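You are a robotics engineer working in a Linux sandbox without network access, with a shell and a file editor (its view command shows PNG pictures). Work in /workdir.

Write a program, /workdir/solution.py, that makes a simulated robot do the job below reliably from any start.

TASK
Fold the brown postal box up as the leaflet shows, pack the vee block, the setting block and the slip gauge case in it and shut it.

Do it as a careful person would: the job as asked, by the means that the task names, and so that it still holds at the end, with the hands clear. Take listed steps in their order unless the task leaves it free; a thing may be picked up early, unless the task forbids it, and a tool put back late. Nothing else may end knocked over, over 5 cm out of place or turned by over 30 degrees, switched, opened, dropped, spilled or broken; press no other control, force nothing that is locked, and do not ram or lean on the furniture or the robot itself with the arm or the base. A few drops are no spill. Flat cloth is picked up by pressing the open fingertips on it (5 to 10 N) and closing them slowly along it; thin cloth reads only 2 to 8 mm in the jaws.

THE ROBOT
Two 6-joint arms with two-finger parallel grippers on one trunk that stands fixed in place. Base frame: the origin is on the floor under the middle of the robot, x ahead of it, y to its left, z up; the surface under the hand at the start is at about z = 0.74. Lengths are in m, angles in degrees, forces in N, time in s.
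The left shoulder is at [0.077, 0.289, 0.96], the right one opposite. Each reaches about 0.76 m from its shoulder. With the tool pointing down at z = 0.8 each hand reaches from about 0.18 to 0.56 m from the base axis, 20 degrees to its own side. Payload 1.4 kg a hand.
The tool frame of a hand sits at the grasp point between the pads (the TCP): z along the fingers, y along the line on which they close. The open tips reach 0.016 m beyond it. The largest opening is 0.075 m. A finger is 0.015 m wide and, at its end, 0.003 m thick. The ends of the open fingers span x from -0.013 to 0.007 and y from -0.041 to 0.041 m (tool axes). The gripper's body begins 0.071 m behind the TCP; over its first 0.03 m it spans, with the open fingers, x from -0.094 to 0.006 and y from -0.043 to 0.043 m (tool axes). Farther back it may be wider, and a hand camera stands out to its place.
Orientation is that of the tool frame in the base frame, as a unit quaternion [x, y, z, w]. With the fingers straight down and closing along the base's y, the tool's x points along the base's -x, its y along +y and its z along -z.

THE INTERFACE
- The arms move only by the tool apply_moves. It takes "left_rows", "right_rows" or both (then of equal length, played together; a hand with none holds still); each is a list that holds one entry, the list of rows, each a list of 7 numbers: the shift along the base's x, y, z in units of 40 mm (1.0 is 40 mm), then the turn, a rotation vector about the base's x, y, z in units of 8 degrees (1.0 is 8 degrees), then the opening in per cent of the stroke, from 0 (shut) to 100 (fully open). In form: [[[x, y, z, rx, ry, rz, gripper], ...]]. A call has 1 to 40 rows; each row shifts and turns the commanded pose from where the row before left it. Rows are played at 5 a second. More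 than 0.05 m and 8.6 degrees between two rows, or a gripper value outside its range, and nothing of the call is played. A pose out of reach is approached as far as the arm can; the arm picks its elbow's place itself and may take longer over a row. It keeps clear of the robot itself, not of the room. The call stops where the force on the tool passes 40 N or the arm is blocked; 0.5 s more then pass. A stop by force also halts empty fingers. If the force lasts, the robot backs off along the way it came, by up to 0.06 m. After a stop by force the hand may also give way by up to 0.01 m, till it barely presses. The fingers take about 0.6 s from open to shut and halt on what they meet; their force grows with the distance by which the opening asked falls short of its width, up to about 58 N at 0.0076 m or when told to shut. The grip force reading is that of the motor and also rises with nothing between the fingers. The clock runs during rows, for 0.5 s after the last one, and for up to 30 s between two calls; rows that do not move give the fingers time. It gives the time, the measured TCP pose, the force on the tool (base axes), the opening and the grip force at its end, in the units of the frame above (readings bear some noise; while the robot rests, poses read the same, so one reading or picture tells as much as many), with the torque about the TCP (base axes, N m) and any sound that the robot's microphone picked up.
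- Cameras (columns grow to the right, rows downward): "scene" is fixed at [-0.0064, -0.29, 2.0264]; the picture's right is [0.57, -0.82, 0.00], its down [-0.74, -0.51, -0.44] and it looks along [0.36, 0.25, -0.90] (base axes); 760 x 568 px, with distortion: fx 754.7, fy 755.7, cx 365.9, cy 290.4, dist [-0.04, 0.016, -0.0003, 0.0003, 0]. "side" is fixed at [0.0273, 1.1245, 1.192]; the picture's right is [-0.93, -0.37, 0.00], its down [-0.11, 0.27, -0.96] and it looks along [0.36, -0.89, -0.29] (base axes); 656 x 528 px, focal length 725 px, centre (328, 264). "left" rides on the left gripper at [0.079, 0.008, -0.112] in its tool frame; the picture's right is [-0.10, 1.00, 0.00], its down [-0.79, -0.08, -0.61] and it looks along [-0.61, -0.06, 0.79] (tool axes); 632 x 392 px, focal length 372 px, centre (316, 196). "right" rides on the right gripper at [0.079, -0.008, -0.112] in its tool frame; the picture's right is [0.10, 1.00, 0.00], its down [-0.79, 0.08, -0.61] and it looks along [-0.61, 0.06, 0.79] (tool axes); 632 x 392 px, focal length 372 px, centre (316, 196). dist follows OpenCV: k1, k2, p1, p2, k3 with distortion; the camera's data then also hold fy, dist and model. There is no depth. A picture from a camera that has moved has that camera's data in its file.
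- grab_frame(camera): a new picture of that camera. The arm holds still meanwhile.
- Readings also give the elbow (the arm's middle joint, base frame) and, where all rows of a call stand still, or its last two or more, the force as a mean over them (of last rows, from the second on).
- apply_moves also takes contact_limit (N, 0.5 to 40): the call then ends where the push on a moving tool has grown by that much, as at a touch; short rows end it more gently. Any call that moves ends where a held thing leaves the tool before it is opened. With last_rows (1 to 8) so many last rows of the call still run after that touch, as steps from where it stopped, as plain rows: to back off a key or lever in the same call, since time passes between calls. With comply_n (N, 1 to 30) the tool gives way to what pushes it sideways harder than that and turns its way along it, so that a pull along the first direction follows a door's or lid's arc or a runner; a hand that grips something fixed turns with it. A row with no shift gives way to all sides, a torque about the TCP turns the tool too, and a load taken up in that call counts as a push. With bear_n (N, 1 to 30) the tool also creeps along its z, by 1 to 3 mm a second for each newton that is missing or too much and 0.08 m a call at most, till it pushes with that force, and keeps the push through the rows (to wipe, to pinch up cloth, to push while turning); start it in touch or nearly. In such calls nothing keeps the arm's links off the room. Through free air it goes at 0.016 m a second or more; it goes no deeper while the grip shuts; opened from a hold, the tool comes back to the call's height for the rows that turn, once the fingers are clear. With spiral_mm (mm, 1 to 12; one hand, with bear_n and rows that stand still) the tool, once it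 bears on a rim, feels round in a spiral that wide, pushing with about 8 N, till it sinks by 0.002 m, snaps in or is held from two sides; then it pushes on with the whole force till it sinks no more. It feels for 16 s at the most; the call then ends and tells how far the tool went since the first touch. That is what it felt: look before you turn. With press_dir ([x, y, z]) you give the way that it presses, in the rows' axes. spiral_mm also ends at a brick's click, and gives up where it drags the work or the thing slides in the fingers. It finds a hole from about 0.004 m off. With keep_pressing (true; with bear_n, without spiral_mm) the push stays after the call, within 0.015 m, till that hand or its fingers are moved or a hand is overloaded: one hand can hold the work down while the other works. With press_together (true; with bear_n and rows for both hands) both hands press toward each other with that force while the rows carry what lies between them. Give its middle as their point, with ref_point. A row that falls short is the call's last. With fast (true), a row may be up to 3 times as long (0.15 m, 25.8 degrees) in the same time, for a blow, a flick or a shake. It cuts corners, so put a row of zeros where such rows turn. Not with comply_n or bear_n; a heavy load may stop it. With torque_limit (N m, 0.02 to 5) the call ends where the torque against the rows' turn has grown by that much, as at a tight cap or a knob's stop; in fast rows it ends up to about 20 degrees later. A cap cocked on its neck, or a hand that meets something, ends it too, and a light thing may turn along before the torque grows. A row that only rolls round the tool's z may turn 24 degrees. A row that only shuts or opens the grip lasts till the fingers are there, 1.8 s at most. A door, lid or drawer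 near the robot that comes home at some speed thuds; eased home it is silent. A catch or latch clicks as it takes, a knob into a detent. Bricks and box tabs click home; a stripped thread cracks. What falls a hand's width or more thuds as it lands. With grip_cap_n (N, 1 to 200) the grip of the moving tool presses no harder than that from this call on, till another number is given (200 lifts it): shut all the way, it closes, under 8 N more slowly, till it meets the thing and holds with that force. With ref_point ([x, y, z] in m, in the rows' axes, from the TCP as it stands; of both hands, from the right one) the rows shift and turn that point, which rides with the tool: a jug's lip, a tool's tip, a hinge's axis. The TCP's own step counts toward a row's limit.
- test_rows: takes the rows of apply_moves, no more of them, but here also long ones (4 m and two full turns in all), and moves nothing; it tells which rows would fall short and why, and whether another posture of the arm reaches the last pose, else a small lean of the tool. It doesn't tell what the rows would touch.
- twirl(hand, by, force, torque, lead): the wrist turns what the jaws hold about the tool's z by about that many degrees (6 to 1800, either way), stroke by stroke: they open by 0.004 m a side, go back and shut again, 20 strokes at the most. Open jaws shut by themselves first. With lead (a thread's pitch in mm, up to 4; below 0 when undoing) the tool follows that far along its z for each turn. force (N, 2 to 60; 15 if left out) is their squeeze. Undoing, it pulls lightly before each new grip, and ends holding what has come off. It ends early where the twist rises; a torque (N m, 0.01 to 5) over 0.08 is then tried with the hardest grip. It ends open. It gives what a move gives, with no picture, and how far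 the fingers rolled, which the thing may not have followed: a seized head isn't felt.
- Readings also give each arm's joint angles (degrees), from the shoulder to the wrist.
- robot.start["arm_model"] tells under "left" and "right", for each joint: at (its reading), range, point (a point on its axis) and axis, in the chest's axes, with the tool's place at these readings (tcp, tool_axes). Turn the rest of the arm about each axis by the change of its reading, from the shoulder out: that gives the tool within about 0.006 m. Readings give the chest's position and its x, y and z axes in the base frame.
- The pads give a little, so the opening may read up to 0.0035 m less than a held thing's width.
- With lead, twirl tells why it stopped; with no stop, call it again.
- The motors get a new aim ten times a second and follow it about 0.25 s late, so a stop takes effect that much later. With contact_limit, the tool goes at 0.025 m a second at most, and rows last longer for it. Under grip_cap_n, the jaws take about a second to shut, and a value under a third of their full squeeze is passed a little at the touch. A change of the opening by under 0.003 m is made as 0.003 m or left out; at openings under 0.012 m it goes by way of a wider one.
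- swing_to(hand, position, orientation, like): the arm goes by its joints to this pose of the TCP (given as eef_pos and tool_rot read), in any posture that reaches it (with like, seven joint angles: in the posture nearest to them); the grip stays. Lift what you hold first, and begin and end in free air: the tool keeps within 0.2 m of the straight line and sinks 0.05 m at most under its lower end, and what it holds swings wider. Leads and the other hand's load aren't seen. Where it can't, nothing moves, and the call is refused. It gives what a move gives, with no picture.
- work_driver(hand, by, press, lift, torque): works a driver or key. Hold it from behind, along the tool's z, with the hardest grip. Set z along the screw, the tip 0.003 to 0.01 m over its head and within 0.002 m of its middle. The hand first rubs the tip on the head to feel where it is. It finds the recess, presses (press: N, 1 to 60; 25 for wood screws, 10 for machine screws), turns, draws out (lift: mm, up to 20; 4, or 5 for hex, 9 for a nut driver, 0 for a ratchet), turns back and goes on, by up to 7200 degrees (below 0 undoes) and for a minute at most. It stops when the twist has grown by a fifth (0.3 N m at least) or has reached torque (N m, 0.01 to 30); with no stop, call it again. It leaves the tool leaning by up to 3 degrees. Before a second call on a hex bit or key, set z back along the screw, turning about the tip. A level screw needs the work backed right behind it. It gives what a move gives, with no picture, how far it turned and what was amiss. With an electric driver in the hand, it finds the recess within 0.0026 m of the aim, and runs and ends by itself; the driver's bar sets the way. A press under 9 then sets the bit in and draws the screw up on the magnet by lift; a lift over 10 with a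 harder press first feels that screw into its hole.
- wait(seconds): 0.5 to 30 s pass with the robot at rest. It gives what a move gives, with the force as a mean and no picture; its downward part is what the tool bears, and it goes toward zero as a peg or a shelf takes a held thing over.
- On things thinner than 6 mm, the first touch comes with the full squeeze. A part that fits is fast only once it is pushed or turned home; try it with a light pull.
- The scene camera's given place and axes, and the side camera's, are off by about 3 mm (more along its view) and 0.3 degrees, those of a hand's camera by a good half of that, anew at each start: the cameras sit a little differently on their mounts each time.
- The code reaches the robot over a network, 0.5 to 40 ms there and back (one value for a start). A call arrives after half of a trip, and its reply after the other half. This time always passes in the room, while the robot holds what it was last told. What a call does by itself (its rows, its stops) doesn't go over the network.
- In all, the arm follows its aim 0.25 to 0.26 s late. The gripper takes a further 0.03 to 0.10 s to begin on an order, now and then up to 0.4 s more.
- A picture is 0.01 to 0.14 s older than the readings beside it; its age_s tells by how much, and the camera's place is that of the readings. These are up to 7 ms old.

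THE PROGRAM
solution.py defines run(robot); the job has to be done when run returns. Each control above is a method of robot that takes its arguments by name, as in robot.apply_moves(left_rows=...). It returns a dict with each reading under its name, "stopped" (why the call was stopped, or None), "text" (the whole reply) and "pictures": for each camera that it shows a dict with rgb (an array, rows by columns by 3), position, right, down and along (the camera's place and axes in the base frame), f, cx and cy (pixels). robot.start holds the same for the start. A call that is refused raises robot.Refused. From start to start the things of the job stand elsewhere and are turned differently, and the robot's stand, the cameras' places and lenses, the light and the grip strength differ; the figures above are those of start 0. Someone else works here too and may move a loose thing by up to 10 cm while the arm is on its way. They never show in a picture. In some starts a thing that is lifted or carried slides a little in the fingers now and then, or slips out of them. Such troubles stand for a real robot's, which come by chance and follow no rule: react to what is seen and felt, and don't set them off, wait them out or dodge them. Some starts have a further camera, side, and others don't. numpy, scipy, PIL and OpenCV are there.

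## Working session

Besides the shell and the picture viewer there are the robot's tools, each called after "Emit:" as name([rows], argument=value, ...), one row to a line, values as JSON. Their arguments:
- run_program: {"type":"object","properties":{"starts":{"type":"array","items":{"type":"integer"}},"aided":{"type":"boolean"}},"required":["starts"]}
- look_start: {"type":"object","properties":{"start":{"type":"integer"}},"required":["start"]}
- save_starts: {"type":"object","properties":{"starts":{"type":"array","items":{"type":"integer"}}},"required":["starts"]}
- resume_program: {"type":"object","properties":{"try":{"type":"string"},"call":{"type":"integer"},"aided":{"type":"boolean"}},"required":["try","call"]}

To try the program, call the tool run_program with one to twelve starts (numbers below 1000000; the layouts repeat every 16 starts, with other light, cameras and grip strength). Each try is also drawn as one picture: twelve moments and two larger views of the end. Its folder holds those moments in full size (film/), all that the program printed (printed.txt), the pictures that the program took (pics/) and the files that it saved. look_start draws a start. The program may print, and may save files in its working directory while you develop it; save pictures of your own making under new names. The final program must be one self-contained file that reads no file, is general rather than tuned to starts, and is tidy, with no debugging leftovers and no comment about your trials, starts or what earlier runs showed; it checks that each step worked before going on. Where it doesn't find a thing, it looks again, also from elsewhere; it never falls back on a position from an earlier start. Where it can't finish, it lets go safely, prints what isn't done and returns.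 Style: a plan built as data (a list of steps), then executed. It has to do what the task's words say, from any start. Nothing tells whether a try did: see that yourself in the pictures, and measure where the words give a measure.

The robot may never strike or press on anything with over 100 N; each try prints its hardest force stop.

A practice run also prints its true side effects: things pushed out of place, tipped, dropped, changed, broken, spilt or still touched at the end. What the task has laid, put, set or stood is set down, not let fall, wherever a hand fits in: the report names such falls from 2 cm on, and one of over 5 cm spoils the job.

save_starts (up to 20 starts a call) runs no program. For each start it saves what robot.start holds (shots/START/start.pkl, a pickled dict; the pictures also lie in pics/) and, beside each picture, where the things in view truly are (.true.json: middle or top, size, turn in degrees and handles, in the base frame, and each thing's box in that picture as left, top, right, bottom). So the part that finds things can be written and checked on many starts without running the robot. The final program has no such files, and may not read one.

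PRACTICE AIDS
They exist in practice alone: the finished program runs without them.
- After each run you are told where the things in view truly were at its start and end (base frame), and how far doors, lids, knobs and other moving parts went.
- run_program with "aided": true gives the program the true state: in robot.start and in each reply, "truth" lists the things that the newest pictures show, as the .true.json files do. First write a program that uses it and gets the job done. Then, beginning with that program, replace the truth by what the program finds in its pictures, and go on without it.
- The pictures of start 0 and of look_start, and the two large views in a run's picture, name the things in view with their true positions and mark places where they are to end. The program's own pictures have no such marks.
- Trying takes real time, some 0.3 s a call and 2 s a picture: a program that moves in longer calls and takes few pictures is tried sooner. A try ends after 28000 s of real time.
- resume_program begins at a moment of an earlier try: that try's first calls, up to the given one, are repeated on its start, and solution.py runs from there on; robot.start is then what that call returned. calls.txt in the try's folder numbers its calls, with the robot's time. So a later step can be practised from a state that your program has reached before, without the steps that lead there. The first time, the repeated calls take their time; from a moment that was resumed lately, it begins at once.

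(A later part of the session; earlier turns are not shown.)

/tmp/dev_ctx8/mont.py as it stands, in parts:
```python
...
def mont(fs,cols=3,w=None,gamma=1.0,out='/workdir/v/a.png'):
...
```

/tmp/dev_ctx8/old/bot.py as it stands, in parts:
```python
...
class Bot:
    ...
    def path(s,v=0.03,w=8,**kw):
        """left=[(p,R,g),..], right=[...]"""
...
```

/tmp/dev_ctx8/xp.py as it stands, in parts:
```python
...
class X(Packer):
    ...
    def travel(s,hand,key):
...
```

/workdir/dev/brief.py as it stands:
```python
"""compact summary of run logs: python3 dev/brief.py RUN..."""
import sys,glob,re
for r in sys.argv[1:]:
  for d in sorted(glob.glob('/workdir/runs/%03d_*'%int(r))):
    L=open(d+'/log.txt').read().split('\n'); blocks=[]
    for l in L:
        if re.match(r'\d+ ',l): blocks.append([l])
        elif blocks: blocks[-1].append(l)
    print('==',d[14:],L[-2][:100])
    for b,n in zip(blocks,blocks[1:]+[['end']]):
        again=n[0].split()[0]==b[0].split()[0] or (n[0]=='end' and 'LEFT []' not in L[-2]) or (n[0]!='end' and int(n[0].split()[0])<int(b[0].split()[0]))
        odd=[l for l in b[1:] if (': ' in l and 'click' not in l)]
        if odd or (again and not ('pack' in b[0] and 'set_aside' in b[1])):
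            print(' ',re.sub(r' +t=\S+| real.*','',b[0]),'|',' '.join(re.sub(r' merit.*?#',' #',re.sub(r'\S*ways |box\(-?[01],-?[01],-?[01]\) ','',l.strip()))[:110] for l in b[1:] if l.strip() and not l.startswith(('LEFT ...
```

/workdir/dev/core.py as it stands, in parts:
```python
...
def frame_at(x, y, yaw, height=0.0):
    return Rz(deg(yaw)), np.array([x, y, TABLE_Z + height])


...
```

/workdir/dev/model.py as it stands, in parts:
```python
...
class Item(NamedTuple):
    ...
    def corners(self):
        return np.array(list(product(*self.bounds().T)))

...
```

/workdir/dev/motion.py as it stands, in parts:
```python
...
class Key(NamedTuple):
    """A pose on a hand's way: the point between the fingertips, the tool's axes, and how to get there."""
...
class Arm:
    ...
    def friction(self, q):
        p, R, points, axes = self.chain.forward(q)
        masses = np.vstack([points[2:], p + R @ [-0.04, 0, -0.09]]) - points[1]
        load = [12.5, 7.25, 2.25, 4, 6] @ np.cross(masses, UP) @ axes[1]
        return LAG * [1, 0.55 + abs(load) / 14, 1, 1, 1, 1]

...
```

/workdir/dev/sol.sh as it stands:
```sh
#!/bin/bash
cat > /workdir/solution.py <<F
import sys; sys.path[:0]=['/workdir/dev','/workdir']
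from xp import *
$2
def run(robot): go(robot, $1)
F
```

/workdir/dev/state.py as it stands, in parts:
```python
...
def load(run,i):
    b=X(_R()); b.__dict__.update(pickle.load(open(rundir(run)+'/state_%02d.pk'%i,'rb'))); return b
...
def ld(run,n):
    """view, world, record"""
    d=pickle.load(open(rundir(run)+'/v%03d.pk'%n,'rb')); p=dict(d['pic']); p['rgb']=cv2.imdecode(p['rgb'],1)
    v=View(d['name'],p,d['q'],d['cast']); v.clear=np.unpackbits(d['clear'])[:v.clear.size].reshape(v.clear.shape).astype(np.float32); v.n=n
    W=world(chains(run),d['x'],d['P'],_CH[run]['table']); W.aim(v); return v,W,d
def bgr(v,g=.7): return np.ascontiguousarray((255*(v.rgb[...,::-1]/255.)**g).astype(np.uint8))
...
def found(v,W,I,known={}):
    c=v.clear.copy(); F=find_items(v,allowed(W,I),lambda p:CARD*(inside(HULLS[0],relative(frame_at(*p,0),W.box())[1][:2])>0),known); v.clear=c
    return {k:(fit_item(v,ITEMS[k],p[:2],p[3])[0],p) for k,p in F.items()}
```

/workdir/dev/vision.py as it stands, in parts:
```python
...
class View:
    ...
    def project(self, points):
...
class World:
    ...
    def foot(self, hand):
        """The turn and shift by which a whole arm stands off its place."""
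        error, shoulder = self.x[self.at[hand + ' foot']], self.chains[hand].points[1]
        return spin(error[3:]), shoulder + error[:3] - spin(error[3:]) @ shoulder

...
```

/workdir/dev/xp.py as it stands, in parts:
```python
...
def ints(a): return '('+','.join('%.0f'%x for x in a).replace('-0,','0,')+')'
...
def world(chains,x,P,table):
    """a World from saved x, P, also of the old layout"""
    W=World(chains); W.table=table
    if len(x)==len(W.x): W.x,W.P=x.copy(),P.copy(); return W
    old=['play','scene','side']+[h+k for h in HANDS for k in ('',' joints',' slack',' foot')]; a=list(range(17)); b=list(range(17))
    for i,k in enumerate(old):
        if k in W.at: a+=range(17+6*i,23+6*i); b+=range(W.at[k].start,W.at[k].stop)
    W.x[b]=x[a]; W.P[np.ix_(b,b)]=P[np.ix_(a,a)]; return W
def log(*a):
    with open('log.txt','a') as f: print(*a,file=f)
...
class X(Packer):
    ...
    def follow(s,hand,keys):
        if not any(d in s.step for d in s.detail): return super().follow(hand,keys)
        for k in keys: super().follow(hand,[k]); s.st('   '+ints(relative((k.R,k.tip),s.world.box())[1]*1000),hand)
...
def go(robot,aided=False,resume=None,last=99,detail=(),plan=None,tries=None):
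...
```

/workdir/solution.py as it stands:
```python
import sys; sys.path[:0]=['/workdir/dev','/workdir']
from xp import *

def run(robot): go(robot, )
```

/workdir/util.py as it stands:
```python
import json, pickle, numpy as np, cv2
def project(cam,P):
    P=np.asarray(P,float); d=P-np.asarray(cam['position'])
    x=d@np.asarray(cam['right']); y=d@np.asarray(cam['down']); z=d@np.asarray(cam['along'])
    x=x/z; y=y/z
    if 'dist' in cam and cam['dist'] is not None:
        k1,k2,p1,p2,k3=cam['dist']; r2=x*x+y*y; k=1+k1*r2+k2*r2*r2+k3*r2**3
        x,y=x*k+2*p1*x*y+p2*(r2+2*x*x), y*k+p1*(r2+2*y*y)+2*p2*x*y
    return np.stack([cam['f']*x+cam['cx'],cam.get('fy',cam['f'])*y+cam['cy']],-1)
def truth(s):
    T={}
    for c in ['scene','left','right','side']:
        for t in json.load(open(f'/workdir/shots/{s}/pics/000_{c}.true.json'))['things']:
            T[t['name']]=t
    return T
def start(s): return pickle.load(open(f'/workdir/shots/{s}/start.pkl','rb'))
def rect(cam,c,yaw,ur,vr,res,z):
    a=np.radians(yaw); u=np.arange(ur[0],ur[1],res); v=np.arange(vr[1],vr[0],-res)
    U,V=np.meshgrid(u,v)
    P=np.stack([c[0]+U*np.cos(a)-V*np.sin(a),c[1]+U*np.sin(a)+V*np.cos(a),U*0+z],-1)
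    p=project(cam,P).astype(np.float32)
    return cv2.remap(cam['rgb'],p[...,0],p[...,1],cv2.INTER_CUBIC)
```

```bash
cd /workdir; python3 dev/brief.py 100 | cut -c1-420 | head -60
```

```text
== 100_start1 LEFT [] t=1230 real=1604
  8 crease the side+ call=148 | right room 25 #12 (402,69,127) => i56 box(-9,0,-0) s+=84 be+=-14 peak 27
  10 turn the back ear+ in call=234 | right room 13 #5 (384,46,-34) => i82 s+=94 be+=-9 peak 20
  11 turn the front ear- in call=258 | move_box.by_grip left room 25 #14 (385,48,-32) sight v90 corr (-1,3,1) => i91 box(2,0,-1) peak 5 right room 9 #8 (402,71,23) => i95 fe-=80 peak 18
  16 roll the inner wall over call=340 | right room 17 #6 (402,68,23) TEXT heard: click, click => i119 fr=89 tp=81 in=98 peak 26 | err tp+10 in-8
== 100_start4 LEFT ['pack the slip gauge case'] t=1122 real=1372
  4 crease the side- call=72 | left room 15 #13 (413,77,-56) => i33 box(13,2,1) s-=82 fe-=-10 peak 24 | err be-+6
  8 crease the side+ call=132 | left room 27 #15 (419,76,-53) sight v52 corr (-3,-1,-1) => i53 box(-37,1,0) s+=82 be+=-12 peak 23
  16 roll the inner wall over call=256 | right room 17 #6 (406,105,23) roll the inner wall over: stopped in row 18 (right hand): the force on the tool passed its limit at 56 N (the  => i99 box(3,3,-0) fr=89 tp=78 in=101 peak 20 | err tp+12 in-11
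  27 pack the slip gauge case call=433 | set_aside.by_touch left slip gauge case room 25 #173 (441,94,-13) sight v157 corr (8,-4,1) pack the slip gauge case: stopped in row 22 (left hand): the force on the tool passed its limit at 50 N (the r
  27 pack the slip gauge case call=445 | pack the slip gauge case: stopped in row 4 (left hand): the force on the tool passed its limit at 50 N (the re
  27 pack the slip gauge case call=452 | pack the slip gauge case: stopped in row 4 (left hand): the force on the tool passed its limit at 52 N (the re
  27 pack the slip gauge case call=459 | pack the slip gauge case: stopped in row 4 (left hand): the force on the tool passed its limit at 49 N (the re
  27 pack the slip gauge case call=466 | pack the slip gauge case: stopped in row 4 (left hand): the force on the tool passed its limit at 49 N (the re => i158 peak 13
  27 pack the slip gauge case call=476 | set_aside.by_touch right slip gauge case room 20 #233 (441,95,-13) sight v162 corr (-4,-5,-4) pack the slip gauge case: stopped in row 17 (right hand): the force on the tool passed its limit at 61 N (the 
  27 pack the slip gauge case call=490 | pack the slip gauge case: stopped in row 3 (right hand): the force on the tool passed its limit at 49 N (the r
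  27 pack the slip gauge case call=499 | pack the slip gauge case: stopped in row 3 (right hand): the force on the tool passed its limit at 63 N (the r
  27 pack the slip gauge case call=508 | pack the slip gauge case: stopped in row 3 (right hand): the force on the tool passed its limit at 63 N (the r
  27 pack the slip gauge case call=517 | pack the slip gauge case: stopped in row 3 (right hand): the force on the tool passed its limit at 49 N (the r
== 100_start5 LEFT [] t=1237 real=1634
  1 lift the back ear- call=25 | right room 18 #14 (327,164,156) => i16 box(2,0,0) be-=27 peak 24
  10 turn the back ear+ in call=192 | set_aside.by_grip right vee block room 16 #10 (404,86,46) sight v73 corr (1,-3,1) set_aside.by_grip right setting block room 22 #18 (404,86,46) move_box.by_grip right room 29 #12 (404,86,46) => i78 peak 13 right room 19 #5 (400,-51,-29) => i82 be+=-6 peak 18
  10 turn the back ear+ in call=241 | right room 19 #5 (400,-51,-29) => i86 be+=-1 peak 18
  16 roll the inner wall over call=344 | right room 17 #6 (407,64,15) TEXT heard: click, click => i124 fe-=90 fe+=90 fr=89 tp=82 in=97 peak 22 | err tp+8 in-7
  20 turn the wing- in call=402 | left room 13 #89 (413,61,16) => i140 box(4,-2,3) w-=68 peak 19
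== 100_start6 LEFT [] t=1145 real=1500
  10 turn the back ear+ in call=144 | left room 12 #7 (364,111,-40) sight v56 corr (-3,-6,-0) TEXT the left forearm leant on something, up to 5 N => i57 be+=79 peak 18
  16 roll the inner wall over call=253 | right room 17 #6 (399,71,23) TEXT heard: click, click => i92 fe-=90 fe+=90 fr=89 tp=82 in=96 peak 23 | err tp+8 in-6
  20 turn the wing- in call=312 | left room 7 #89 (406,69,23) => i108 box(6,-3,2) w-=68 peak 18
  28 shut the lid call=488 | left room 21 #10 (402,94,-13) shut the lid: the box has been moved => i163 peak 7 | err bk-6 lid+7 w-+16
  28 shut the lid call=495 | left room 24 #9 (402,95,-13) shut the lid: the box has been moved => i167 peak 7 | err bk-6 lid+7 w-+16
```

```bash
cd /workdir && awk '/^[0-9]+ /{p=($1>=25)} p' runs/100_start4/log.txt | cut -c1-260 | head -40; sed -n '436,452p' runs/100_start4/calls.txt | cut -c1-330
```

```text
25 pack the vee block  t=894.6 call=381 real=1133
  move_box.by_grip left room 31 merit 116 (box) #14 (406,129,25)
    => i141 box(0,4,1) peak 7
  Pack.do.ways right vee block room 17 merit 112 (box) #22 (441,94,-13)
    sight v145 corr (-6,-6,2)
    => i146 box(0,1,0) peak 15
    lies at (41,-17,-179) v149
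26 pack the setting block  t=946.4 call=411 real=1196
  Pack.do.ways right setting block room 21 merit 112 (box) #49 (441,94,-13)
    sight v151 corr (-2,-5,1)
    => i152 box(0,0,-0) peak 14
    lies at (-35,-22,-179) v155
27 pack the slip gauge case  t=981.8 call=433 real=1257
  set_aside.by_touch left slip gauge case room 25 merit 110 (joints) #173 (441,94,-13)
    sight v157 corr (8,-4,1)
  TEXT stopped in row 22 (left hand): the force on the tool passed its limit at 50 N (the readings are from after the stop); the commanded pose is now the measured one
pack the slip gauge case: stopped in row 22 (left hand): the force on the tool passed its limit at 50 N (the readings are from after the stop); the commanded pose is now the measured one
  TEXT stopped in row 7 (left hand): the force on the tool passed its limit at 62 N (the readings are from after the stop); the commanded pose is now the measured one
  TEXT stopped in row 3 (left hand): the force on the tool passed its limit at 54 N (the readings are from after the stop); the commanded pose is now the measured one
  TEXT stopped in row 4 (left hand): the force on the tool passed its limit at 53 N (the readings are from after the stop); the commanded pose is now the measured one
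27 pack the slip gauge case  t=1006.6 call=445 real=1277
  TEXT stopped in row 4 (left hand): the force on the tool passed its limit at 50 N (the readings are from after the stop); the commanded pose is now the measured one
pack the slip gauge case: stopped in row 4 (left hand): the force on the tool passed its limit at 50 N (the readings are from after the stop); the commanded pose is now the measured one
  TEXT stopped in row 7 (left hand): the force on the tool passed its limit at 55 N (the readings are from after the stop); the commanded pose is now the measured one
  TEXT stopped in row 4 (left hand): the force on the tool passed its limit at 54 N (the readings are from after the stop); the commanded pose is now the measured one
  TEXT stopped in row 4 (left hand): the force on the tool passed its limit at 55 N (the readings are from after the stop); the commanded pose is now the measured one
27 pack the slip gauge case  t=1017.7 call=452 real=1285
  TEXT stopped in row 4 (left hand): the force on the tool passed its limit at 52 N (the readings are from after the stop); the commanded pose is now the measured one
pack the slip gauge case: stopped in row 4 (left hand): the force on the tool passed its limit at 52 N (the readings are from after the stop); the commanded pose is now the measured one
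  TEXT stopped in row 7 (left hand): the force on the tool passed its limit at 58 N (the readings are from after the stop); the commanded pose is now the measured one
  TEXT stopped in row 4 (left hand): the force on the tool passed its limit at 57 N (the readings are from after the stop); the commanded pose is now the measured one
  TEXT stopped in row 4 (left hand): the force on the tool passed its limit at 55 N (the readings are from after the stop); the commanded pose is now the measured one
27 pack the slip gauge case  t=1028.7 call=459 real=1294
  TEXT stopped in row 4 (left hand): the force on the tool passed its limit at 49 N (the readings are from after the stop); the commanded pose is now the measured one
pack the slip gauge case: stopped in row 4 (left hand): the force on the tool passed its limit at 49 N (the readings are from after the stop); the commanded pose is now the measured one
  TEXT stopped in row 7 (left hand): the force on the tool passed its limit at 48 N (the readings are from after the stop); the commanded pose is now the measured one
  TEXT stopped in row 4 (left hand): the force on the tool passed its limit at 59 N (the readings are from after the stop); the commanded pose is now the measured one
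  TEXT stopped in row 4 (left hand): the force on the tool passed its limit at 48 N (the readings are from after the stop); the commanded pose is now the measured one
27 pack the slip gauge case  t=1039.4 call=466 real=1302
  TEXT stopped in row 4 (left hand): the force on the tool passed its limit at 49 N (the readings are from after the stop); the commanded pose is now the measured one
436 989.2 s grab_frame
437 991.1 s apply_moves
438 992.0 s apply_moves
439 996.8 s apply_moves
440 998.9 s apply_moves
441 1000.6 s apply_moves
442 1002.9 s apply_moves
443 1004.2 s apply_moves
444 1005.0 s swing_to
445 1006.6 s apply_moves
446 1008.2 s apply_moves
447 1010.1 s apply_moves
448 1011.7 s apply_moves
449 1014.0 s apply_moves
450 1015.4 s apply_moves
451 1016.1 s swing_to
452 1017.7 s apply_moves
```

```bash
cd /workdir && cat dev/state.py | head -50; ls runs/100_start4/film | head -30; python3 - <<'E'
import sys; sys.path[:0]=['/workdir/dev','/workdir']
from state import *
b=load((100,4),27)
print(b.places, b.world.table)
E
```

```text
"""load a saved state offline"""
import sys,os; os.environ['OPENBLAS_NUM_THREADS']='1'; sys.path[:0]=['/workdir','/workdir/dev']
from xp import *
import util,glob
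class _R:
    Refused=Exception
    def __init__(s): s.start=util.start(15)
def load(run,i):
    b=X(_R()); b.__dict__.update(pickle.load(open(rundir(run)+'/state_%02d.pk'%i,'rb'))); return b
from mont import mont
def rundir(run):
    if isinstance(run,tuple): return '/workdir/runs/%03d_start%d'%run
    return run if isinstance(run,str) else glob.glob('/workdir/runs/%03d_*'%run)[0]
_CH={}
def chains(run):
    if run not in _CH: _CH[run]=pickle.load(open(sorted(glob.glob(rundir(run)+'/i*.pk'))[0],'rb'))
    return _CH[run]['chains']
def ld(run,n):
    """view, world, record"""
    d=pickle.load(open(rundir(run)+'/v%03d.pk'%n,'rb')); p=dict(d['pic']); p['rgb']=cv2.imdecode(p['rgb'],1)
    v=View(d['name'],p,d['q'],d['cast']); v.clear=np.unpackbits(d['clear'])[:v.clear.size].reshape(v.clear.shape).astype(np.float32); v.n=n
    W=world(chains(run),d['x'],d['P'],_CH[run]['table']); W.aim(v); return v,W,d
def bgr(v,g=.7): return np.ascontiguousarray((255*(v.rgb[...,::-1]/255.)**g).astype(np.uint8))
def insp(run,n): return pickle.load(open(rundir(run)+'/i%03d.pk'%n,'rb'))
def insps(run): return [int(f[-6:-3]) for f in sorted(glob.glob(rundir(run)+'/i*.pk'))]
def crop(v,W,x,size=(420,300),im=None):
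    p=v.project(np.vstack(slabs(x[:3],dict(zip(CREASES,deg(x[3:]))))))
    c=(p.min(0)+p.max(0))/2; s=max((p.max(0)-p.min(0))/size)*1.1
    M=np.array([[1/s,0,size[0]/2-c[0]/s],[0,1/s,size[1]/2-c[1]/s]])
    return cv2.warpAffine(bgr(v) if im is None else im,M,size,flags=cv2.INTER_CUBIC)
def tray(v,x,im=None,size=(630,400),names=('base','side+','side-','front')):
    S=slabs(x[:3],dict(zip(CREASES,deg(x[3:]))))
    p=v.project(np.vstack([S[NAMES.index(n)] for n in names]))
    c=(p.min(0)+p.max(0))/2; s=max((p.max(0)-p.min(0))/size)*1.25
    M=np.array([[1/s,0,size[0]/2-c[0]/s],[0,1/s,size[1]/2-c[1]/s]])
    return cv2.warpAffine(bgr(v) if im is None else im,M,size,flags=cv2.INTER_CUBIC),M

def allowed(W,I):
    def f(place):
        if I['leaflet']:
            R,t,bounds=I['leaflet']
            if block_gaps(bounds,(np.r_[place,TABLE_Z]+np.linspace(0,.25,11)[:,None]*UP-t)@R).min()<.025: return False
        return inside(W.table,place)>0
    return f
def found(v,W,I,known={}):
    c=v.clear.copy(); F=find_items(v,allowed(W,I),lambda p:CARD*(inside(HULLS[0],relative(frame_at(*p,0),W.box())[1][:2])>0),known); v.clear=c
    return {k:(fit_item(v,ITEMS[k],p[:2],p[3])[0],p) for k,p in F.items()}
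00_0s.png
01_80s.png
02_165s.png
03_347s.png
04_452s.png
05_602s.png
06_729s.png
07_895s.png
08_915s.png
09_982s.png
10_1037s.png
11_1122s.png
{'setting block': array([0.4, 0.1, 2.9, 0. ]), 'slip gauge case': array([ 0.7, -0. ,  1.2,  0. ]), 'vee block': array([0.5, 0.1, 3. , 0. ])} [[ 0.7 -0.4]
 [ 1.1 -0.1]
 [ 1.1  0.3]
 [ 0.6  0.8]
 [ 0.   0.8]
 [ 0.   0.8]
 [ 0.   0.5]
 [ 0.1  0.1]
 [ 0.3 -0.1]
 [ 0.7 -0.4]]
```

View /workdir/runs/100_start4/film/10_1037s.png

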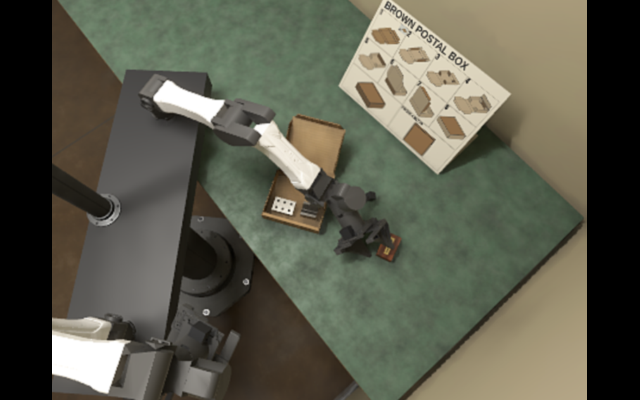

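```bash
cd /workdir && dev/sol.sh "resume=('100_start4',27), last=27, detail=('pack',), tries=1"
```

```text
(no output)
```

Emit:
resume_program(try="100_start4", call=433, aided=true)

```text
start 4: the program ran to its end; ended at 1013 s after 23 calls; force stops 5, the hardest at 62 N; side effects: green bench is still touched; picture: runs/101_start4/film.png
truly, at the start (base frame, m): brown postal box middle [0.377, 0.148, 0.741], turned -55.0 degrees; vee block middle [0.652, -0.135, 0.752], turned -51.0 degrees; brown postal box inside top [0.378, 0.149, 0.743], turned -55.0 degrees; setting block middle [0.594, -0.062, 0.75], turned -152.0 degrees; slip gauge case middle [0.717, -0.023, 0.751], turned 67.0 degrees; brown postal box left front ear middle [0.244, 0.177, 0.741], turned to 0.0 degrees (shut 90.0, open 0.0); brown postal box left side middle [0.319, 0.23, 0.741], turned to 0.0 degrees (shut 90.0, open 0.0); brown postal box front wall middle [0.303, 0.096, 0.741], turned to -0.0 degrees (shut 90.0, open 0.0); brown postal box wall top middle [0.284, 0.083, 0.741], turned to 0.0 degrees (shut 90.0, open 0.0); brown postal box inner wall middle [0.266, 0.07, 0.741], turned to 0.0 degrees (shut 90.0, open 0.0); brown postal box left back ear middle [0.393, 0.282, 0.741], turned to 0.0 degrees (shut 90.0, open 0.0); brown postal box back wall middle [0.451, 0.2, 0.741], turned to -0.0 degrees (shut 90.0, open 0.0); brown postal box right front ear middle [0.36, 0.013, 0.741], turned to 0.0 degrees (shut 90.0, open 0.0); brown postal box right side middle [0.435, 0.066, 0.741], turned to 0.0 degrees (shut 90.0, open 0.0); brown postal box right back ear middle [0.508, 0.118, 0.741], turned to 0.0 degrees (shut 90.0, open 0.0); brown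 postal box left lid wing middle [0.471, 0.326, 0.741], turned to 0.0 degrees (shut 90.0, open 0.0)
truly, at the end (base frame, m): brown postal box middle [0.449, 0.085, 0.741], turned -13.0 degrees; vee block middle [0.484, 0.059, 0.755], turned -101.0 degrees; brown postal box inside top [0.449, 0.087, 0.743], turned -13.0 degrees; setting block middle [0.41, 0.068, 0.753], turned 167.0 degrees; slip gauge case middle [0.708, -0.032, 0.751], turned 66.0 degrees; brown postal box right side middle [0.528, 0.067, 0.761], turned to 89.8 degrees (shut 90.0, open 0.0); brown postal box right front ear middle [0.489, 0.005, 0.76], turned to 89.5 degrees (shut 90.0, open 0.0); brown postal box right back ear middle [0.523, 0.14, 0.76], turned to 84.0 degrees (shut 90.0, open 0.0); brown postal box wall top middle [0.433, 0.019, 0.779], turned to 89.7 degrees (shut 90.0, open 0.0); brown postal box front wall middle [0.432, 0.015, 0.761], turned to 89.2 degrees (shut 90.0, open 0.0); brown postal box inner wall middle [0.434, 0.022, 0.761], turned to 89.3 degrees (shut 90.0, open 0.0); brown postal box right lid wing middle [0.558, 0.217, 0.812], turned to 93.2 degrees (shut 90.0, open 0.0); brown postal box back wall middle [0.469, 0.171, 0.752], turned to 33.5 degrees (shut 90.0, open 0.0); brown postal box left front ear middle [0.376, 0.032, 0.76], turned to 89.5 degrees (shut 90.0, open 0.0); arbor leaflet middle [0.776, -0.016, 0.523], turned -47.0 degrees; brown postal box left side middle [0.369, 0.104, 0.761], turned to 90.0 degrees (shut 90.0, open 0.0)
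truly, parts that move: brown postal box left front ear turns from 90 (shut) to 0 (open) degrees: 0 at the start, -78.7 to 89.8 on the way, 89.5 at the end; brown postal box left side turns from 90 (shut) to 0 (open) degrees: 0 at the start, -0.2 to 162.9 on the way, 90 at the end; brown postal box front wall turns from 90 (shut) to 0 (open) degrees: -0 at the start, -0 to 90.4 on the way, 89.2 at the end; brown postal box wall top turns from 90 (shut) to 0 (open) degrees: 0 at the start, 0 to 97 on the way, 89.7 at the end; brown postal box inner wall turns from 90 (shut) to 0 (open) degrees: 0 at the start, 0 to 110.8 on the way, 89.3 at the end; brown postal box left back ear turns from 90 (shut) to 0 (open) degrees: 0 at the start, -78.8 to 88.7 on the way, 85.6 at the end; brown postal box back wall turns from 90 (shut) to 0 (open) degrees: -0 at the start, -0.2 to 79.4 on the way, 33.5 at the end; brown postal box right front ear turns from 90 (shut) to 0 (open) degrees: 0 at the start, -78.4 to 89.8 on the way, 89.5 at the end
left: ['pack the slip gauge case']
```

```bash
cd /workdir; cut -c1-170 runs/101*/log.txt
```

```text
27 pack the slip gauge case  t=983.1 call=433 real=0
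  set_aside.by_touch left slip gauge case room 25 merit 110 (joints) #173 (441,94,-13)
    sight v157 corr (5,-4,-3)
   (294,-47,83) l d(-1,-3,1) F(-1,0,-0) g0 box(10,-7,0) s-=90 s+=90 fe-=90 fe+=90 be-=86 be+=84 fr=89 tp=90 in=89 bk=34 fl=66 w-=89 w+=93
   (294,-47,31) l d(-3,-4,-1) F(3,0,-1) g0 box(10,-7,0) 
   (294,-47,21) l d(4,-3,9) F(1,0,-1) g0 box(10,-7,0) 
   (294,-47,23) l d(-1,-7,-6) F(-3,1,-11) g0 box(10,-7,0) 
   (294,-47,23) l d(-5,-16,-10) F(-9,-3,-11) g0 box(10,-7,0) 
  TEXT stopped in row 8 (left hand): the force on the tool passed its limit at 48 N (the readings are from after the stop); the commanded pose is now the measured one
pack the slip gauge case: stopped in row 8 (left hand): the force on the tool passed its limit at 48 N (the readings are from after the stop); the commanded pose is now t
   (235,-102,4) l d(4,-1,6) F(0,1,0) g14 box(10,-7,0) 
  TEXT stopped in row 5 (left hand): the force on the tool passed its limit at 47 N (the readings are from after the stop); the commanded pose is now the measured one
  TEXT stopped in row 3 (left hand): the force on the tool passed its limit at 62 N (the readings are from after the stop); the commanded pose is now the measured one
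   (-60,-420,219) r d(0,0,0) F(0,0,-0) g75 box(10,-7,0) 
   (-62,-432,272) r d(1,-1,-1) F(0,0,0) g75 box(10,-7,0) 
  TEXT stopped in row 4 (left hand): the force on the tool passed its limit at 46 N (the readings are from after the stop); the commanded pose is now the measured one
LEFT ['pack the slip gauge case'] t=1013 real=25
```

```bash
cd /workdir && python3 - <<'E'
import sys; sys.path[:0]=['/workdir/dev','/workdir']
from state import *
v,W,d=ld(101,157)
b=load((100,4),27)
print(b.places['slip gauge case']*1000, deg(d['q']))
F=found(v,W,dict(leaflet=b.leaflet),b.places); print({k:(f,p*1000) for k,(f,p) in F.items()})
im=bgr(v)
for k,(f,p) in F.items():
    for q in v.project(put(frame_at(*p),ITEMS[k].corners())): cv2.circle(im,tuple(q.astype(int)),2,(0,255,255),-1)
for k in W.at: print(k,W.x[W.at[k]][:6]*1000)
import glob
fs=sorted(glob.glob('runs/101*/film/*')); print(fs)
mont([im]+[cv2.resize(cv2.imread(fs[i])[150:300,280:520],(632,392)) for i in (3,4,5)],2)
E
```

```text
Traceback (most recent call last):
  File "<stdin>", line 3, in <module>
  File "/workdir/dev/state.py", line 22, in ld
    W=world(chains(run),d['x'],d['P'],_CH[run]['table']); W.aim(v); return v,W,d
            ~~~~~~^^^^^
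  File "/workdir/dev/state.py", line 16, in chains
    if run not in _CH: _CH[run]=pickle.load(open(sorted(glob.glob(rundir(run)+'/i*.pk'))[0],'rb'))
                                                 ~~~~~~~~~~~~~~~~~~~~~~~~~~~~~~~~~~~~~~~^^^
IndexError: list index out of range
```

View /workdir/v/a.png

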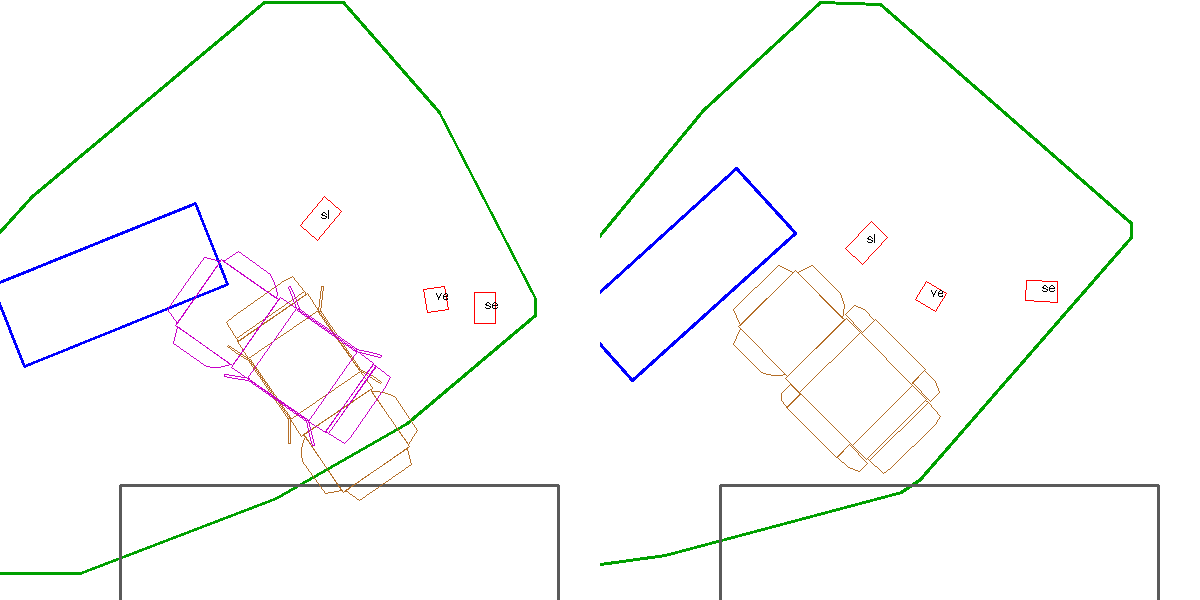

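```bash
cd /workdir && python3 - <<'E'
import sys; sys.path[:0]=['/workdir/dev','/workdir']
from state import *
v,W,d=ld((100,4),157)
b=load((100,4),27)
print(b.places['slip gauge case']*1000, deg(d['q']))
F=found(v,W,dict(leaflet=b.leaflet),b.places); print({k:(f,p*1000) for k,(f,p) in F.items()})
im=bgr(v)
for k,(f,p) in F.items():
    for q in v.project(put(frame_at(*p),ITEMS[k].corners())): cv2.circle(im,tuple(q.astype(int)),2,(0,255,255),-1)
for k in W.at: print(k,W.x[W.at[k]][:6]*1000)
import glob
fs=sorted(glob.glob('runs/101*/film/*')); print([f[-12:] for f in fs])
mont([im]+[cv2.resize(cv2.imread(fs[i])[150:300,280:520],(632,392)) for i in (3,4,5)],2)
E
```

```text
[ 711.1  -15.  1220.8    0. ] [ 30.4  69.8  51.8   0.7  88.  -90.9]
{'slip gauge case': (np.float64(0.9706792980245187), array([ 718.9,  -19.2, 1200. ,    0. ]))}
box [ 441.1   94.2 -229.3]
creases [1336.6 1588.8 1570.7  557.6   35.9 1101.7]
scene [ 0.1 -4.5  0.7  5.2 -9.9  0.2]
scene play [-0.  -0.1  0.   0.4 -0.3 -0.3]
left play [-0.1  0.3  0.  -0.8 -1.7 -0.1]
right play [-0.1  0.3  0.1 -0.8 -0.6 -0.4]
left [ 0.6 -0.7 -2.1 -2.8  1.8  2. ]
left joints [ -2.4   7.2   7.9  61.1 -16.4 -22.4]
left slack [0. 0. 0. 0. 0. 0.]
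left lookout [-1.   0.8  0.4 -2.6 -1.9  8.1]
left foot [  6.8   9.7  -2.8   6.8 -12.4  -0. ]
right [ 0.5  0.9 -1.6  1.4 -0.3 -0.2]
right joints [ -9.5  19.1 -24.2  37.    4.3  34.3]
right slack [-1.4  0.1  0.2 -3.1  0.1 -2.5]
right lookout [-1.4  0.1  0.2 -3.   0.2 -2.5]
right foot [-7.6  7.1 -3.3  4.  -0.3 -0. ]
['lm/00_0s.png', 'm/01_37s.png', 'm/02_69s.png', '/03_121s.png', '/04_184s.png', '/05_273s.png', '/06_347s.png', '/07_485s.png', '/08_678s.png', '/09_885s.png', '/10_982s.png', '11_1013s.png']
```

View /workdir/v/a.png

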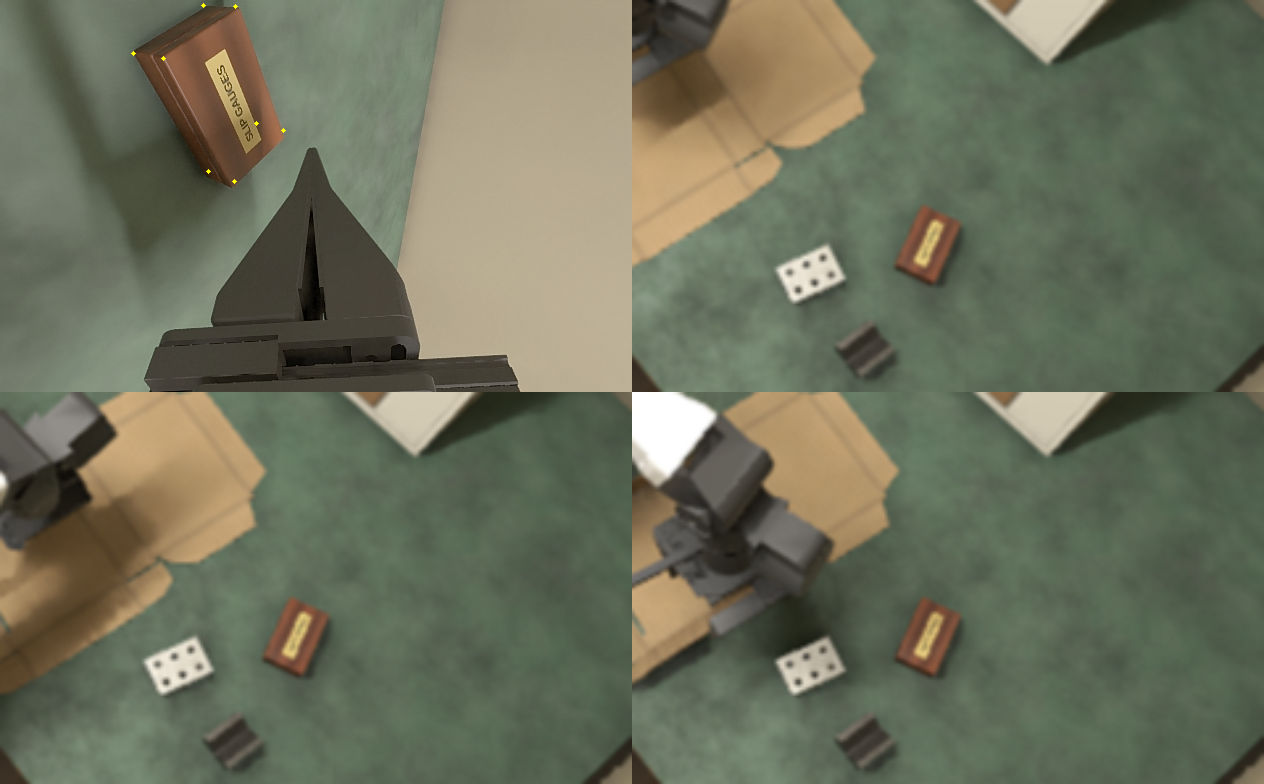

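```bash
cd /workdir && grep -A3 by_touch runs/*/log.txt | grep -v 100_start4 | grep -v 101_ | cut -c6-150 | sed 's/log.txt//' | head -50; python3 - <<'E'
import sys; sys.path[:0]=['/workdir/dev','/workdir']
from util import *
import numpy as np
for n in range(16):
    T=truth(n); print(n,[ (k[:2],*np.round(np.array(T[k]['centre'][:2])*100).astype(int).tolist(), int(100*min(np.hypot(T[k]['centre'][0]-.06,T[k]['centre'][1]-s*.3) for s in (1,-1)))) for k in ('vee block','setting block','slip gauge case') if k in T])
E
```

```text
084_start15/:  set_aside.by_touch right setting block room 19 merit 112 (joints) #209 (400,116,-13)
084_start15/-    sight v143 corr (3,0,-0)
084_start15/-26 pack the setting block  t=867.2 call=428 real=447
084_start15/-  Pack.do.ways right setting block room 15 merit 113 (joints) #14 (400,116,-13)

084_start15/:  set_aside.by_touch right slip gauge case room 25 merit 112 (joints) #231 (400,116,-13)
084_start15/-    sight v150 corr (0,1,-3)
084_start15/-27 pack the slip gauge case  t=914.7 call=453 real=510
084_start15/-  Pack.do.ways right slip gauge case room 7 merit 98 (joints) #26 (400,116,-13)

085_start15/:  set_aside.by_touch right slip gauge case room 25 merit 112 (joints) #231 (400,116,-13)
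085_start15/-    sight v150 corr (1,1,-6)
085_start15/-27 pack the slip gauge case  t=917.5 call=456 real=16
085_start15/-  Pack.do.ways right slip gauge case room 7 merit 98 (joints) #26 (400,116,-13)

086_start15/:  set_aside.by_touch right slip gauge case room 25 merit 112 (joints) #231 (400,116,-13)
086_start15/-    sight v150 corr (1,1,-3)
086_start15/-27 pack the slip gauge case  t=918.4 call=457 real=19
086_start15/-  Pack.do.ways right slip gauge case room 7 merit 98 (joints) #26 (400,116,-13)

087_start2/:  set_aside.by_touch right setting block room 33 merit 114 (joints) #47 (534,83,134)
087_start2/:  set_aside.by_touch left slip gauge case room 21 merit 110 (joints) #33 (534,83,134)
087_start2/-  move_box.ways left room 16 merit 116 (joints) #100 (534,83,134)
087_start2/-    => i18 box(-8,-8,4) peak 13
087_start2/-  Fold.do.ways right room 21 merit 109 (joints 33) #14 (411,110,138)

089_start2/:  set_aside.by_touch right vee block room 17 merit 114 (joints) #187 (406,153,24)
089_start2/-    sight v152 corr (4,-4,-1)
089_start2/-25 pack the vee block  t=977.5 call=439 real=123
089_start2/-  Pack.do.ways left vee block room 21 merit 113 (box) #43 (406,153,24)

089_start2/:  set_aside.by_touch right slip gauge case room 37 merit 112 (joints) #190 (406,154,24)
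089_start2/-    sight v166 corr (2,-3,2)
089_start2/-27 pack the slip gauge case  t=1064.8 call=489 real=228
089_start2/-  Pack.do.ways right slip gauge case room 9 merit 101 (setting block) #24 (406,154,24)

090_start6/:  set_aside.by_touch left slip gauge case room 19 merit 114 (joints) #227 (355,159,-45)
090_start6/-    sight v22 corr (2,6,0)
090_start6/-  move_box.ways left room 29 merit 114 (joints) #13 (355,159,-45)
090_start6/-haul the side- up: the box has been moved

090_start7/:  set_aside.by_touch right slip gauge case room 17 merit 112 (box) #231 (400,95,-34)
090_start7/-    sight v87 corr (-1,-4,-1)
090_start7/-  move_box.ways left room 31 merit 116 (joints) #14 (400,95,-34)
090_start7/-    => i90 box(-3,0,-1) peak 8

100_start1/:  move_box.by_touch right room 24 merit 116 (joints) #0 (343,80,138)
100_start1/-    => i19 box(0,-1,-3) peak 11
100_start1/-  Fold.do.ways right room 17 merit 109 (joints 39) #14 (401,71,135)
100_start1/-    => i23 box(1,0,0) be-=65 peak 25
0 [('ve', 51, -14, 48), ('se', 63, -21, 57), ('sl', 44, -22, 38)]
1 [('ve', 47, 1, 50), ('se', 45, -17, 40), ('sl', 57, -4, 57)]
2 [('ve', 64, -19, 59), ('se', 58, -11, 54), ('sl', 72, 0, 72)]
3 [('ve', 35, -11, 34), ('se', 44, -14, 41), ('sl', 57, -16, 52)]
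4 [('ve', 65, -14, 61), ('se', 59, -6, 58), ('sl', 72, -2, 71)]
5 [('ve', 55, 7, 54), ('se', 39, -16, 35), ('sl', 68, 3, 67)]
6 [('ve', 53, 2, 55), ('se', 54, -20, 49), ('sl', 64, 14, 59)]
7 [('ve', 56, -15, 52), ('se', 50, -9, 49), ('sl', 55, 2, 56)]
8 [('ve', 44, -7, 44), ('se', 63, 0, 64), ('sl', 62, 16, 57)]
9 [('ve', 49, -7, 48), ('se', 62, -15, 58), ('sl', 58, -2, 59)]
10 [('ve', 72, 3, 71), ('se', 47, -9, 45), ('sl', 56, 1, 57)]
11 [('ve', 45, -7, 45), ('se', 51, -15, 47), ('sl', 60, -9, 58)]
12 [('ve', 48, -22, 42), ('se', 63, -10, 60), ('sl', 51, -13, 47)]
13 [('ve', 44, -9, 43), ('se', 52, -19, 47), ('sl', 31, -18, 27)]
14 [('ve', 65, -4, 64), ('se', 53, -2, 54), ('sl', 52, -20, 47)]
15 [('ve', 61, -14, 57), ('se', 70, -28, 64), ('sl', 66, -5, 65)]
```

```bash
cd /workdir && cat > solution.py <<'E'
import sys; sys.path[:0]=['/workdir/dev','/workdir']
from xp import *
def run(robot):
    b=go(robot,resume=('100_start4',27),last=26)
    h='left'; arm=b.arms[h]
    R=Rz(-27)@Ry(-55)@Rz(90)@DOWN
    def key(r,z): return Key(np.r_[arm.chain.foot[:2]+r*np.array([math.cos(rad(-27)),math.sin(rad(-27))]),TABLE_Z+z],R,0)
    def show(t): log(t,ints(deg(arm.q)),'lag',np.round(deg(arm.goal+arm.lag*arm.friction(arm.goal)-arm.q),1),'F',ints(b.reply[h+'_ft_force']))
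    b.travel(h,key(.66,.09)); show('at')
    for pace in (.3,1):
        for r,z in ((.70,.09),(.74,.09),(.70,.09),(.66,.09),(.66,.05),(.74,.05),(.74,.09),(.66,.09)):
            try: b.follow(h,[key(r,z)._replace(pace=pace)])
            except Trouble as e: log('T',str(e)[:20])
            show((pace,r,z))
E
```

```text
(no output)
```

Emit:
resume_program(try="100_start4", call=433)

```text
start 4: the program ran to its end; ended at 1028 s after 18 calls; force stops 0; side effects: none; picture: runs/102_start4/film.png
truly, at the start (base frame, m): brown postal box middle [0.377, 0.148, 0.741], turned -55.0 degrees; vee block middle [0.652, -0.135, 0.752], turned -51.0 degrees; brown postal box inside top [0.378, 0.149, 0.743], turned -55.0 degrees; setting block middle [0.594, -0.062, 0.75], turned -152.0 degrees; slip gauge case middle [0.717, -0.023, 0.751], turned 67.0 degrees; brown postal box left front ear middle [0.244, 0.177, 0.741], turned to 0.0 degrees (shut 90.0, open 0.0); brown postal box left side middle [0.319, 0.23, 0.741], turned to 0.0 degrees (shut 90.0, open 0.0); brown postal box front wall middle [0.303, 0.096, 0.741], turned to -0.0 degrees (shut 90.0, open 0.0); brown postal box wall top middle [0.284, 0.083, 0.741], turned to 0.0 degrees (shut 90.0, open 0.0); brown postal box inner wall middle [0.266, 0.07, 0.741], turned to 0.0 degrees (shut 90.0, open 0.0); brown postal box left back ear middle [0.393, 0.282, 0.741], turned to 0.0 degrees (shut 90.0, open 0.0); brown postal box back wall middle [0.451, 0.2, 0.741], turned to -0.0 degrees (shut 90.0, open 0.0); brown postal box right front ear middle [0.36, 0.013, 0.741], turned to 0.0 degrees (shut 90.0, open 0.0); brown postal box right side middle [0.435, 0.066, 0.741],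 turned to 0.0 degrees (shut 90.0, open 0.0); brown postal box right back ear middle [0.508, 0.118, 0.741], turned to 0.0 degrees (shut 90.0, open 0.0); brown postal box left lid wing middle [0.471, 0.326, 0.741], turned to 0.0 degrees (shut 90.0, open 0.0)
truly, at the end (base frame, m): brown postal box middle [0.449, 0.085, 0.741], turned -13.0 degrees; vee block middle [0.484, 0.059, 0.755], turned -101.0 degrees; brown postal box inside top [0.449, 0.087, 0.743], turned -13.0 degrees; setting block middle [0.41, 0.068, 0.753], turned 167.0 degrees; slip gauge case middle [0.717, -0.023, 0.751], turned 67.0 degrees; brown postal box right side middle [0.528, 0.067, 0.761], turned to 89.8 degrees (shut 90.0, open 0.0); brown postal box right back ear middle [0.523, 0.14, 0.76], turned to 84.0 degrees (shut 90.0, open 0.0); brown postal box wall top middle [0.433, 0.019, 0.779], turned to 89.7 degrees (shut 90.0, open 0.0); brown postal box inner wall middle [0.434, 0.022, 0.761], turned to 89.3 degrees (shut 90.0, open 0.0); brown postal box front wall middle [0.432, 0.015, 0.761], turned to 89.2 degrees (shut 90.0, open 0.0); brown postal box right lid wing middle [0.558, 0.217, 0.812], turned to 93.2 degrees (shut 90.0, open 0.0); brown postal box back wall middle [0.469, 0.171, 0.752], turned to 33.5 degrees (shut 90.0, open 0.0); brown postal box lid middle [0.485, 0.24, 0.799], turned to 0.1 degrees (shut 90.0, open 0.0); brown postal box left back ear middle [0.407, 0.167, 0.76], turned to 85.6 degrees (shut 90.0, open 0.0); brown postal box left side middle [0.369, 0.104, 0.761], turned to 90.0 degrees (shut 90.0, open 0.0); brown postal box lid flap middle [0.497, 0.291, 0.85], turned to 66.3 degrees (shut 90.0, open 0.0)
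truly, parts that move: brown postal box left front ear turns from 90 (shut) to 0 (open) degrees: 0 at the start, 0 to 0 on the way, 0 at the end; brown postal box left side turns from 90 (shut) to 0 (open) degrees: 0 at the start, 0 to 90 on the way, 90 at the end; brown postal box front wall turns from 90 (shut) to 0 (open) degrees: -0 at the start, -0 to 89.2 on the way, 89.2 at the end; brown postal box wall top turns from 90 (shut) to 0 (open) degrees: 0 at the start, 0 to 89.7 on the way, 89.7 at the end; brown postal box inner wall turns from 90 (shut) to 0 (open) degrees: 0 at the start, 0 to 89.3 on the way, 89.3 at the end; brown postal box left back ear turns from 90 (shut) to 0 (open) degrees: 0 at the start, 0 to 85.6 on the way, 85.6 at the end; brown postal box back wall turns from 90 (shut) to 0 (open) degrees: -0 at the start, -0 to 33.5 on the way, 33.5 at the end; brown postal box right front ear turns from 90 (shut) to 0 (open) degrees: 0 at the start, 0 to 0 on the way, 0 at the end
left: []
```

```bash
cd /workdir; cut -c1-120 runs/102*/log.txt
```

```text
LEFT [] t=983 real=0
at (24,55,80,-13,88,89) lag [-0.2  1.   0.9 -1.4  0.4  0.8] F (2,-1,2)
(0.3, 0.7, 0.09) (24,64,62,-5,88,90) lag [ 0.   1.3 -0.6  0.9  0.5  0.7] F (-10,4,2)
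(0.3, 0.74, 0.09) (24,79,32,10,88,90) lag [ 0.4  1.8 -1.1  1.2  0.6  0.6] F (-12,5,2)
(0.3, 0.7, 0.09) (24,64,62,-4,88,91) lag [-0.4 -2.2  0.8 -1.1 -0.5 -0.6] F (10,-5,-3)
(0.3, 0.66, 0.09) (23,55,80,-14,87,90) lag [-0.2 -2.3  1.1 -1.2 -0.5 -0.4] F (8,-4,-3)
(0.3, 0.66, 0.05) (23,60,81,-19,88,90) lag [-0.2  1.4 -0.3 -1.2 -0.4 -0.2] F (-5,1,3)
(0.3, 0.74, 0.05) (24,84,31,6,88,90) lag [0.3 0.9 0.2 1.1 0.4 0.3] F (-11,6,3)
(0.3, 0.74, 0.09) (24,80,30,11,88,90) lag [ 0.2 -2.7  0.4  0.3  0.2  0.3] F (4,-2,-4)
(0.3, 0.66, 0.09) (23,55,81,-14,88,90) lag [-0.2 -2.   0.8 -1.1 -0.7 -0.4] F (8,-5,-4)
(1, 0.7, 0.09) (24,64,63,-6,88,90) lag [ 0.3  1.6 -1.4  1.9  0.3  0.1] F (-10,4,3)
(1, 0.74, 0.09) (24,80,30,11,88,90) lag [0.3 0.8 0.8 0.1 0.5 0.7] F (-11,6,1)
(1, 0.7, 0.09) (24,64,62,-4,88,90) lag [-0.2 -2.3  1.4 -1.9 -0.4 -0.5] F (10,-5,-3)
(1, 0.66, 0.09) (23,55,80,-13,87,90) lag [-0.2 -2.2  1.5 -2.1 -0.6 -0.7] F (9,-4,-3)
(1, 0.66, 0.05) (24,60,81,-18,88,90) lag [-0.3  1.6 -0.7 -1.7 -0.5 -0.4] F (-4,1,3)
(1, 0.74, 0.05) (24,83,32,4,88,90) lag [ 0.5  1.8 -1.5  2.4  0.9  0.9] F (-12,6,2)
(1, 0.74, 0.09) (24,79,32,10,88,90) lag [ 0.3 -1.9 -1.7  1.7  0.4  0.6] F (0,1,-4)
(1, 0.66, 0.09) (24,55,80,-13,88,90) lag [-0.4 -2.1  0.9 -1.5 -0.8 -0.6] F (8,-4,-2)
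```

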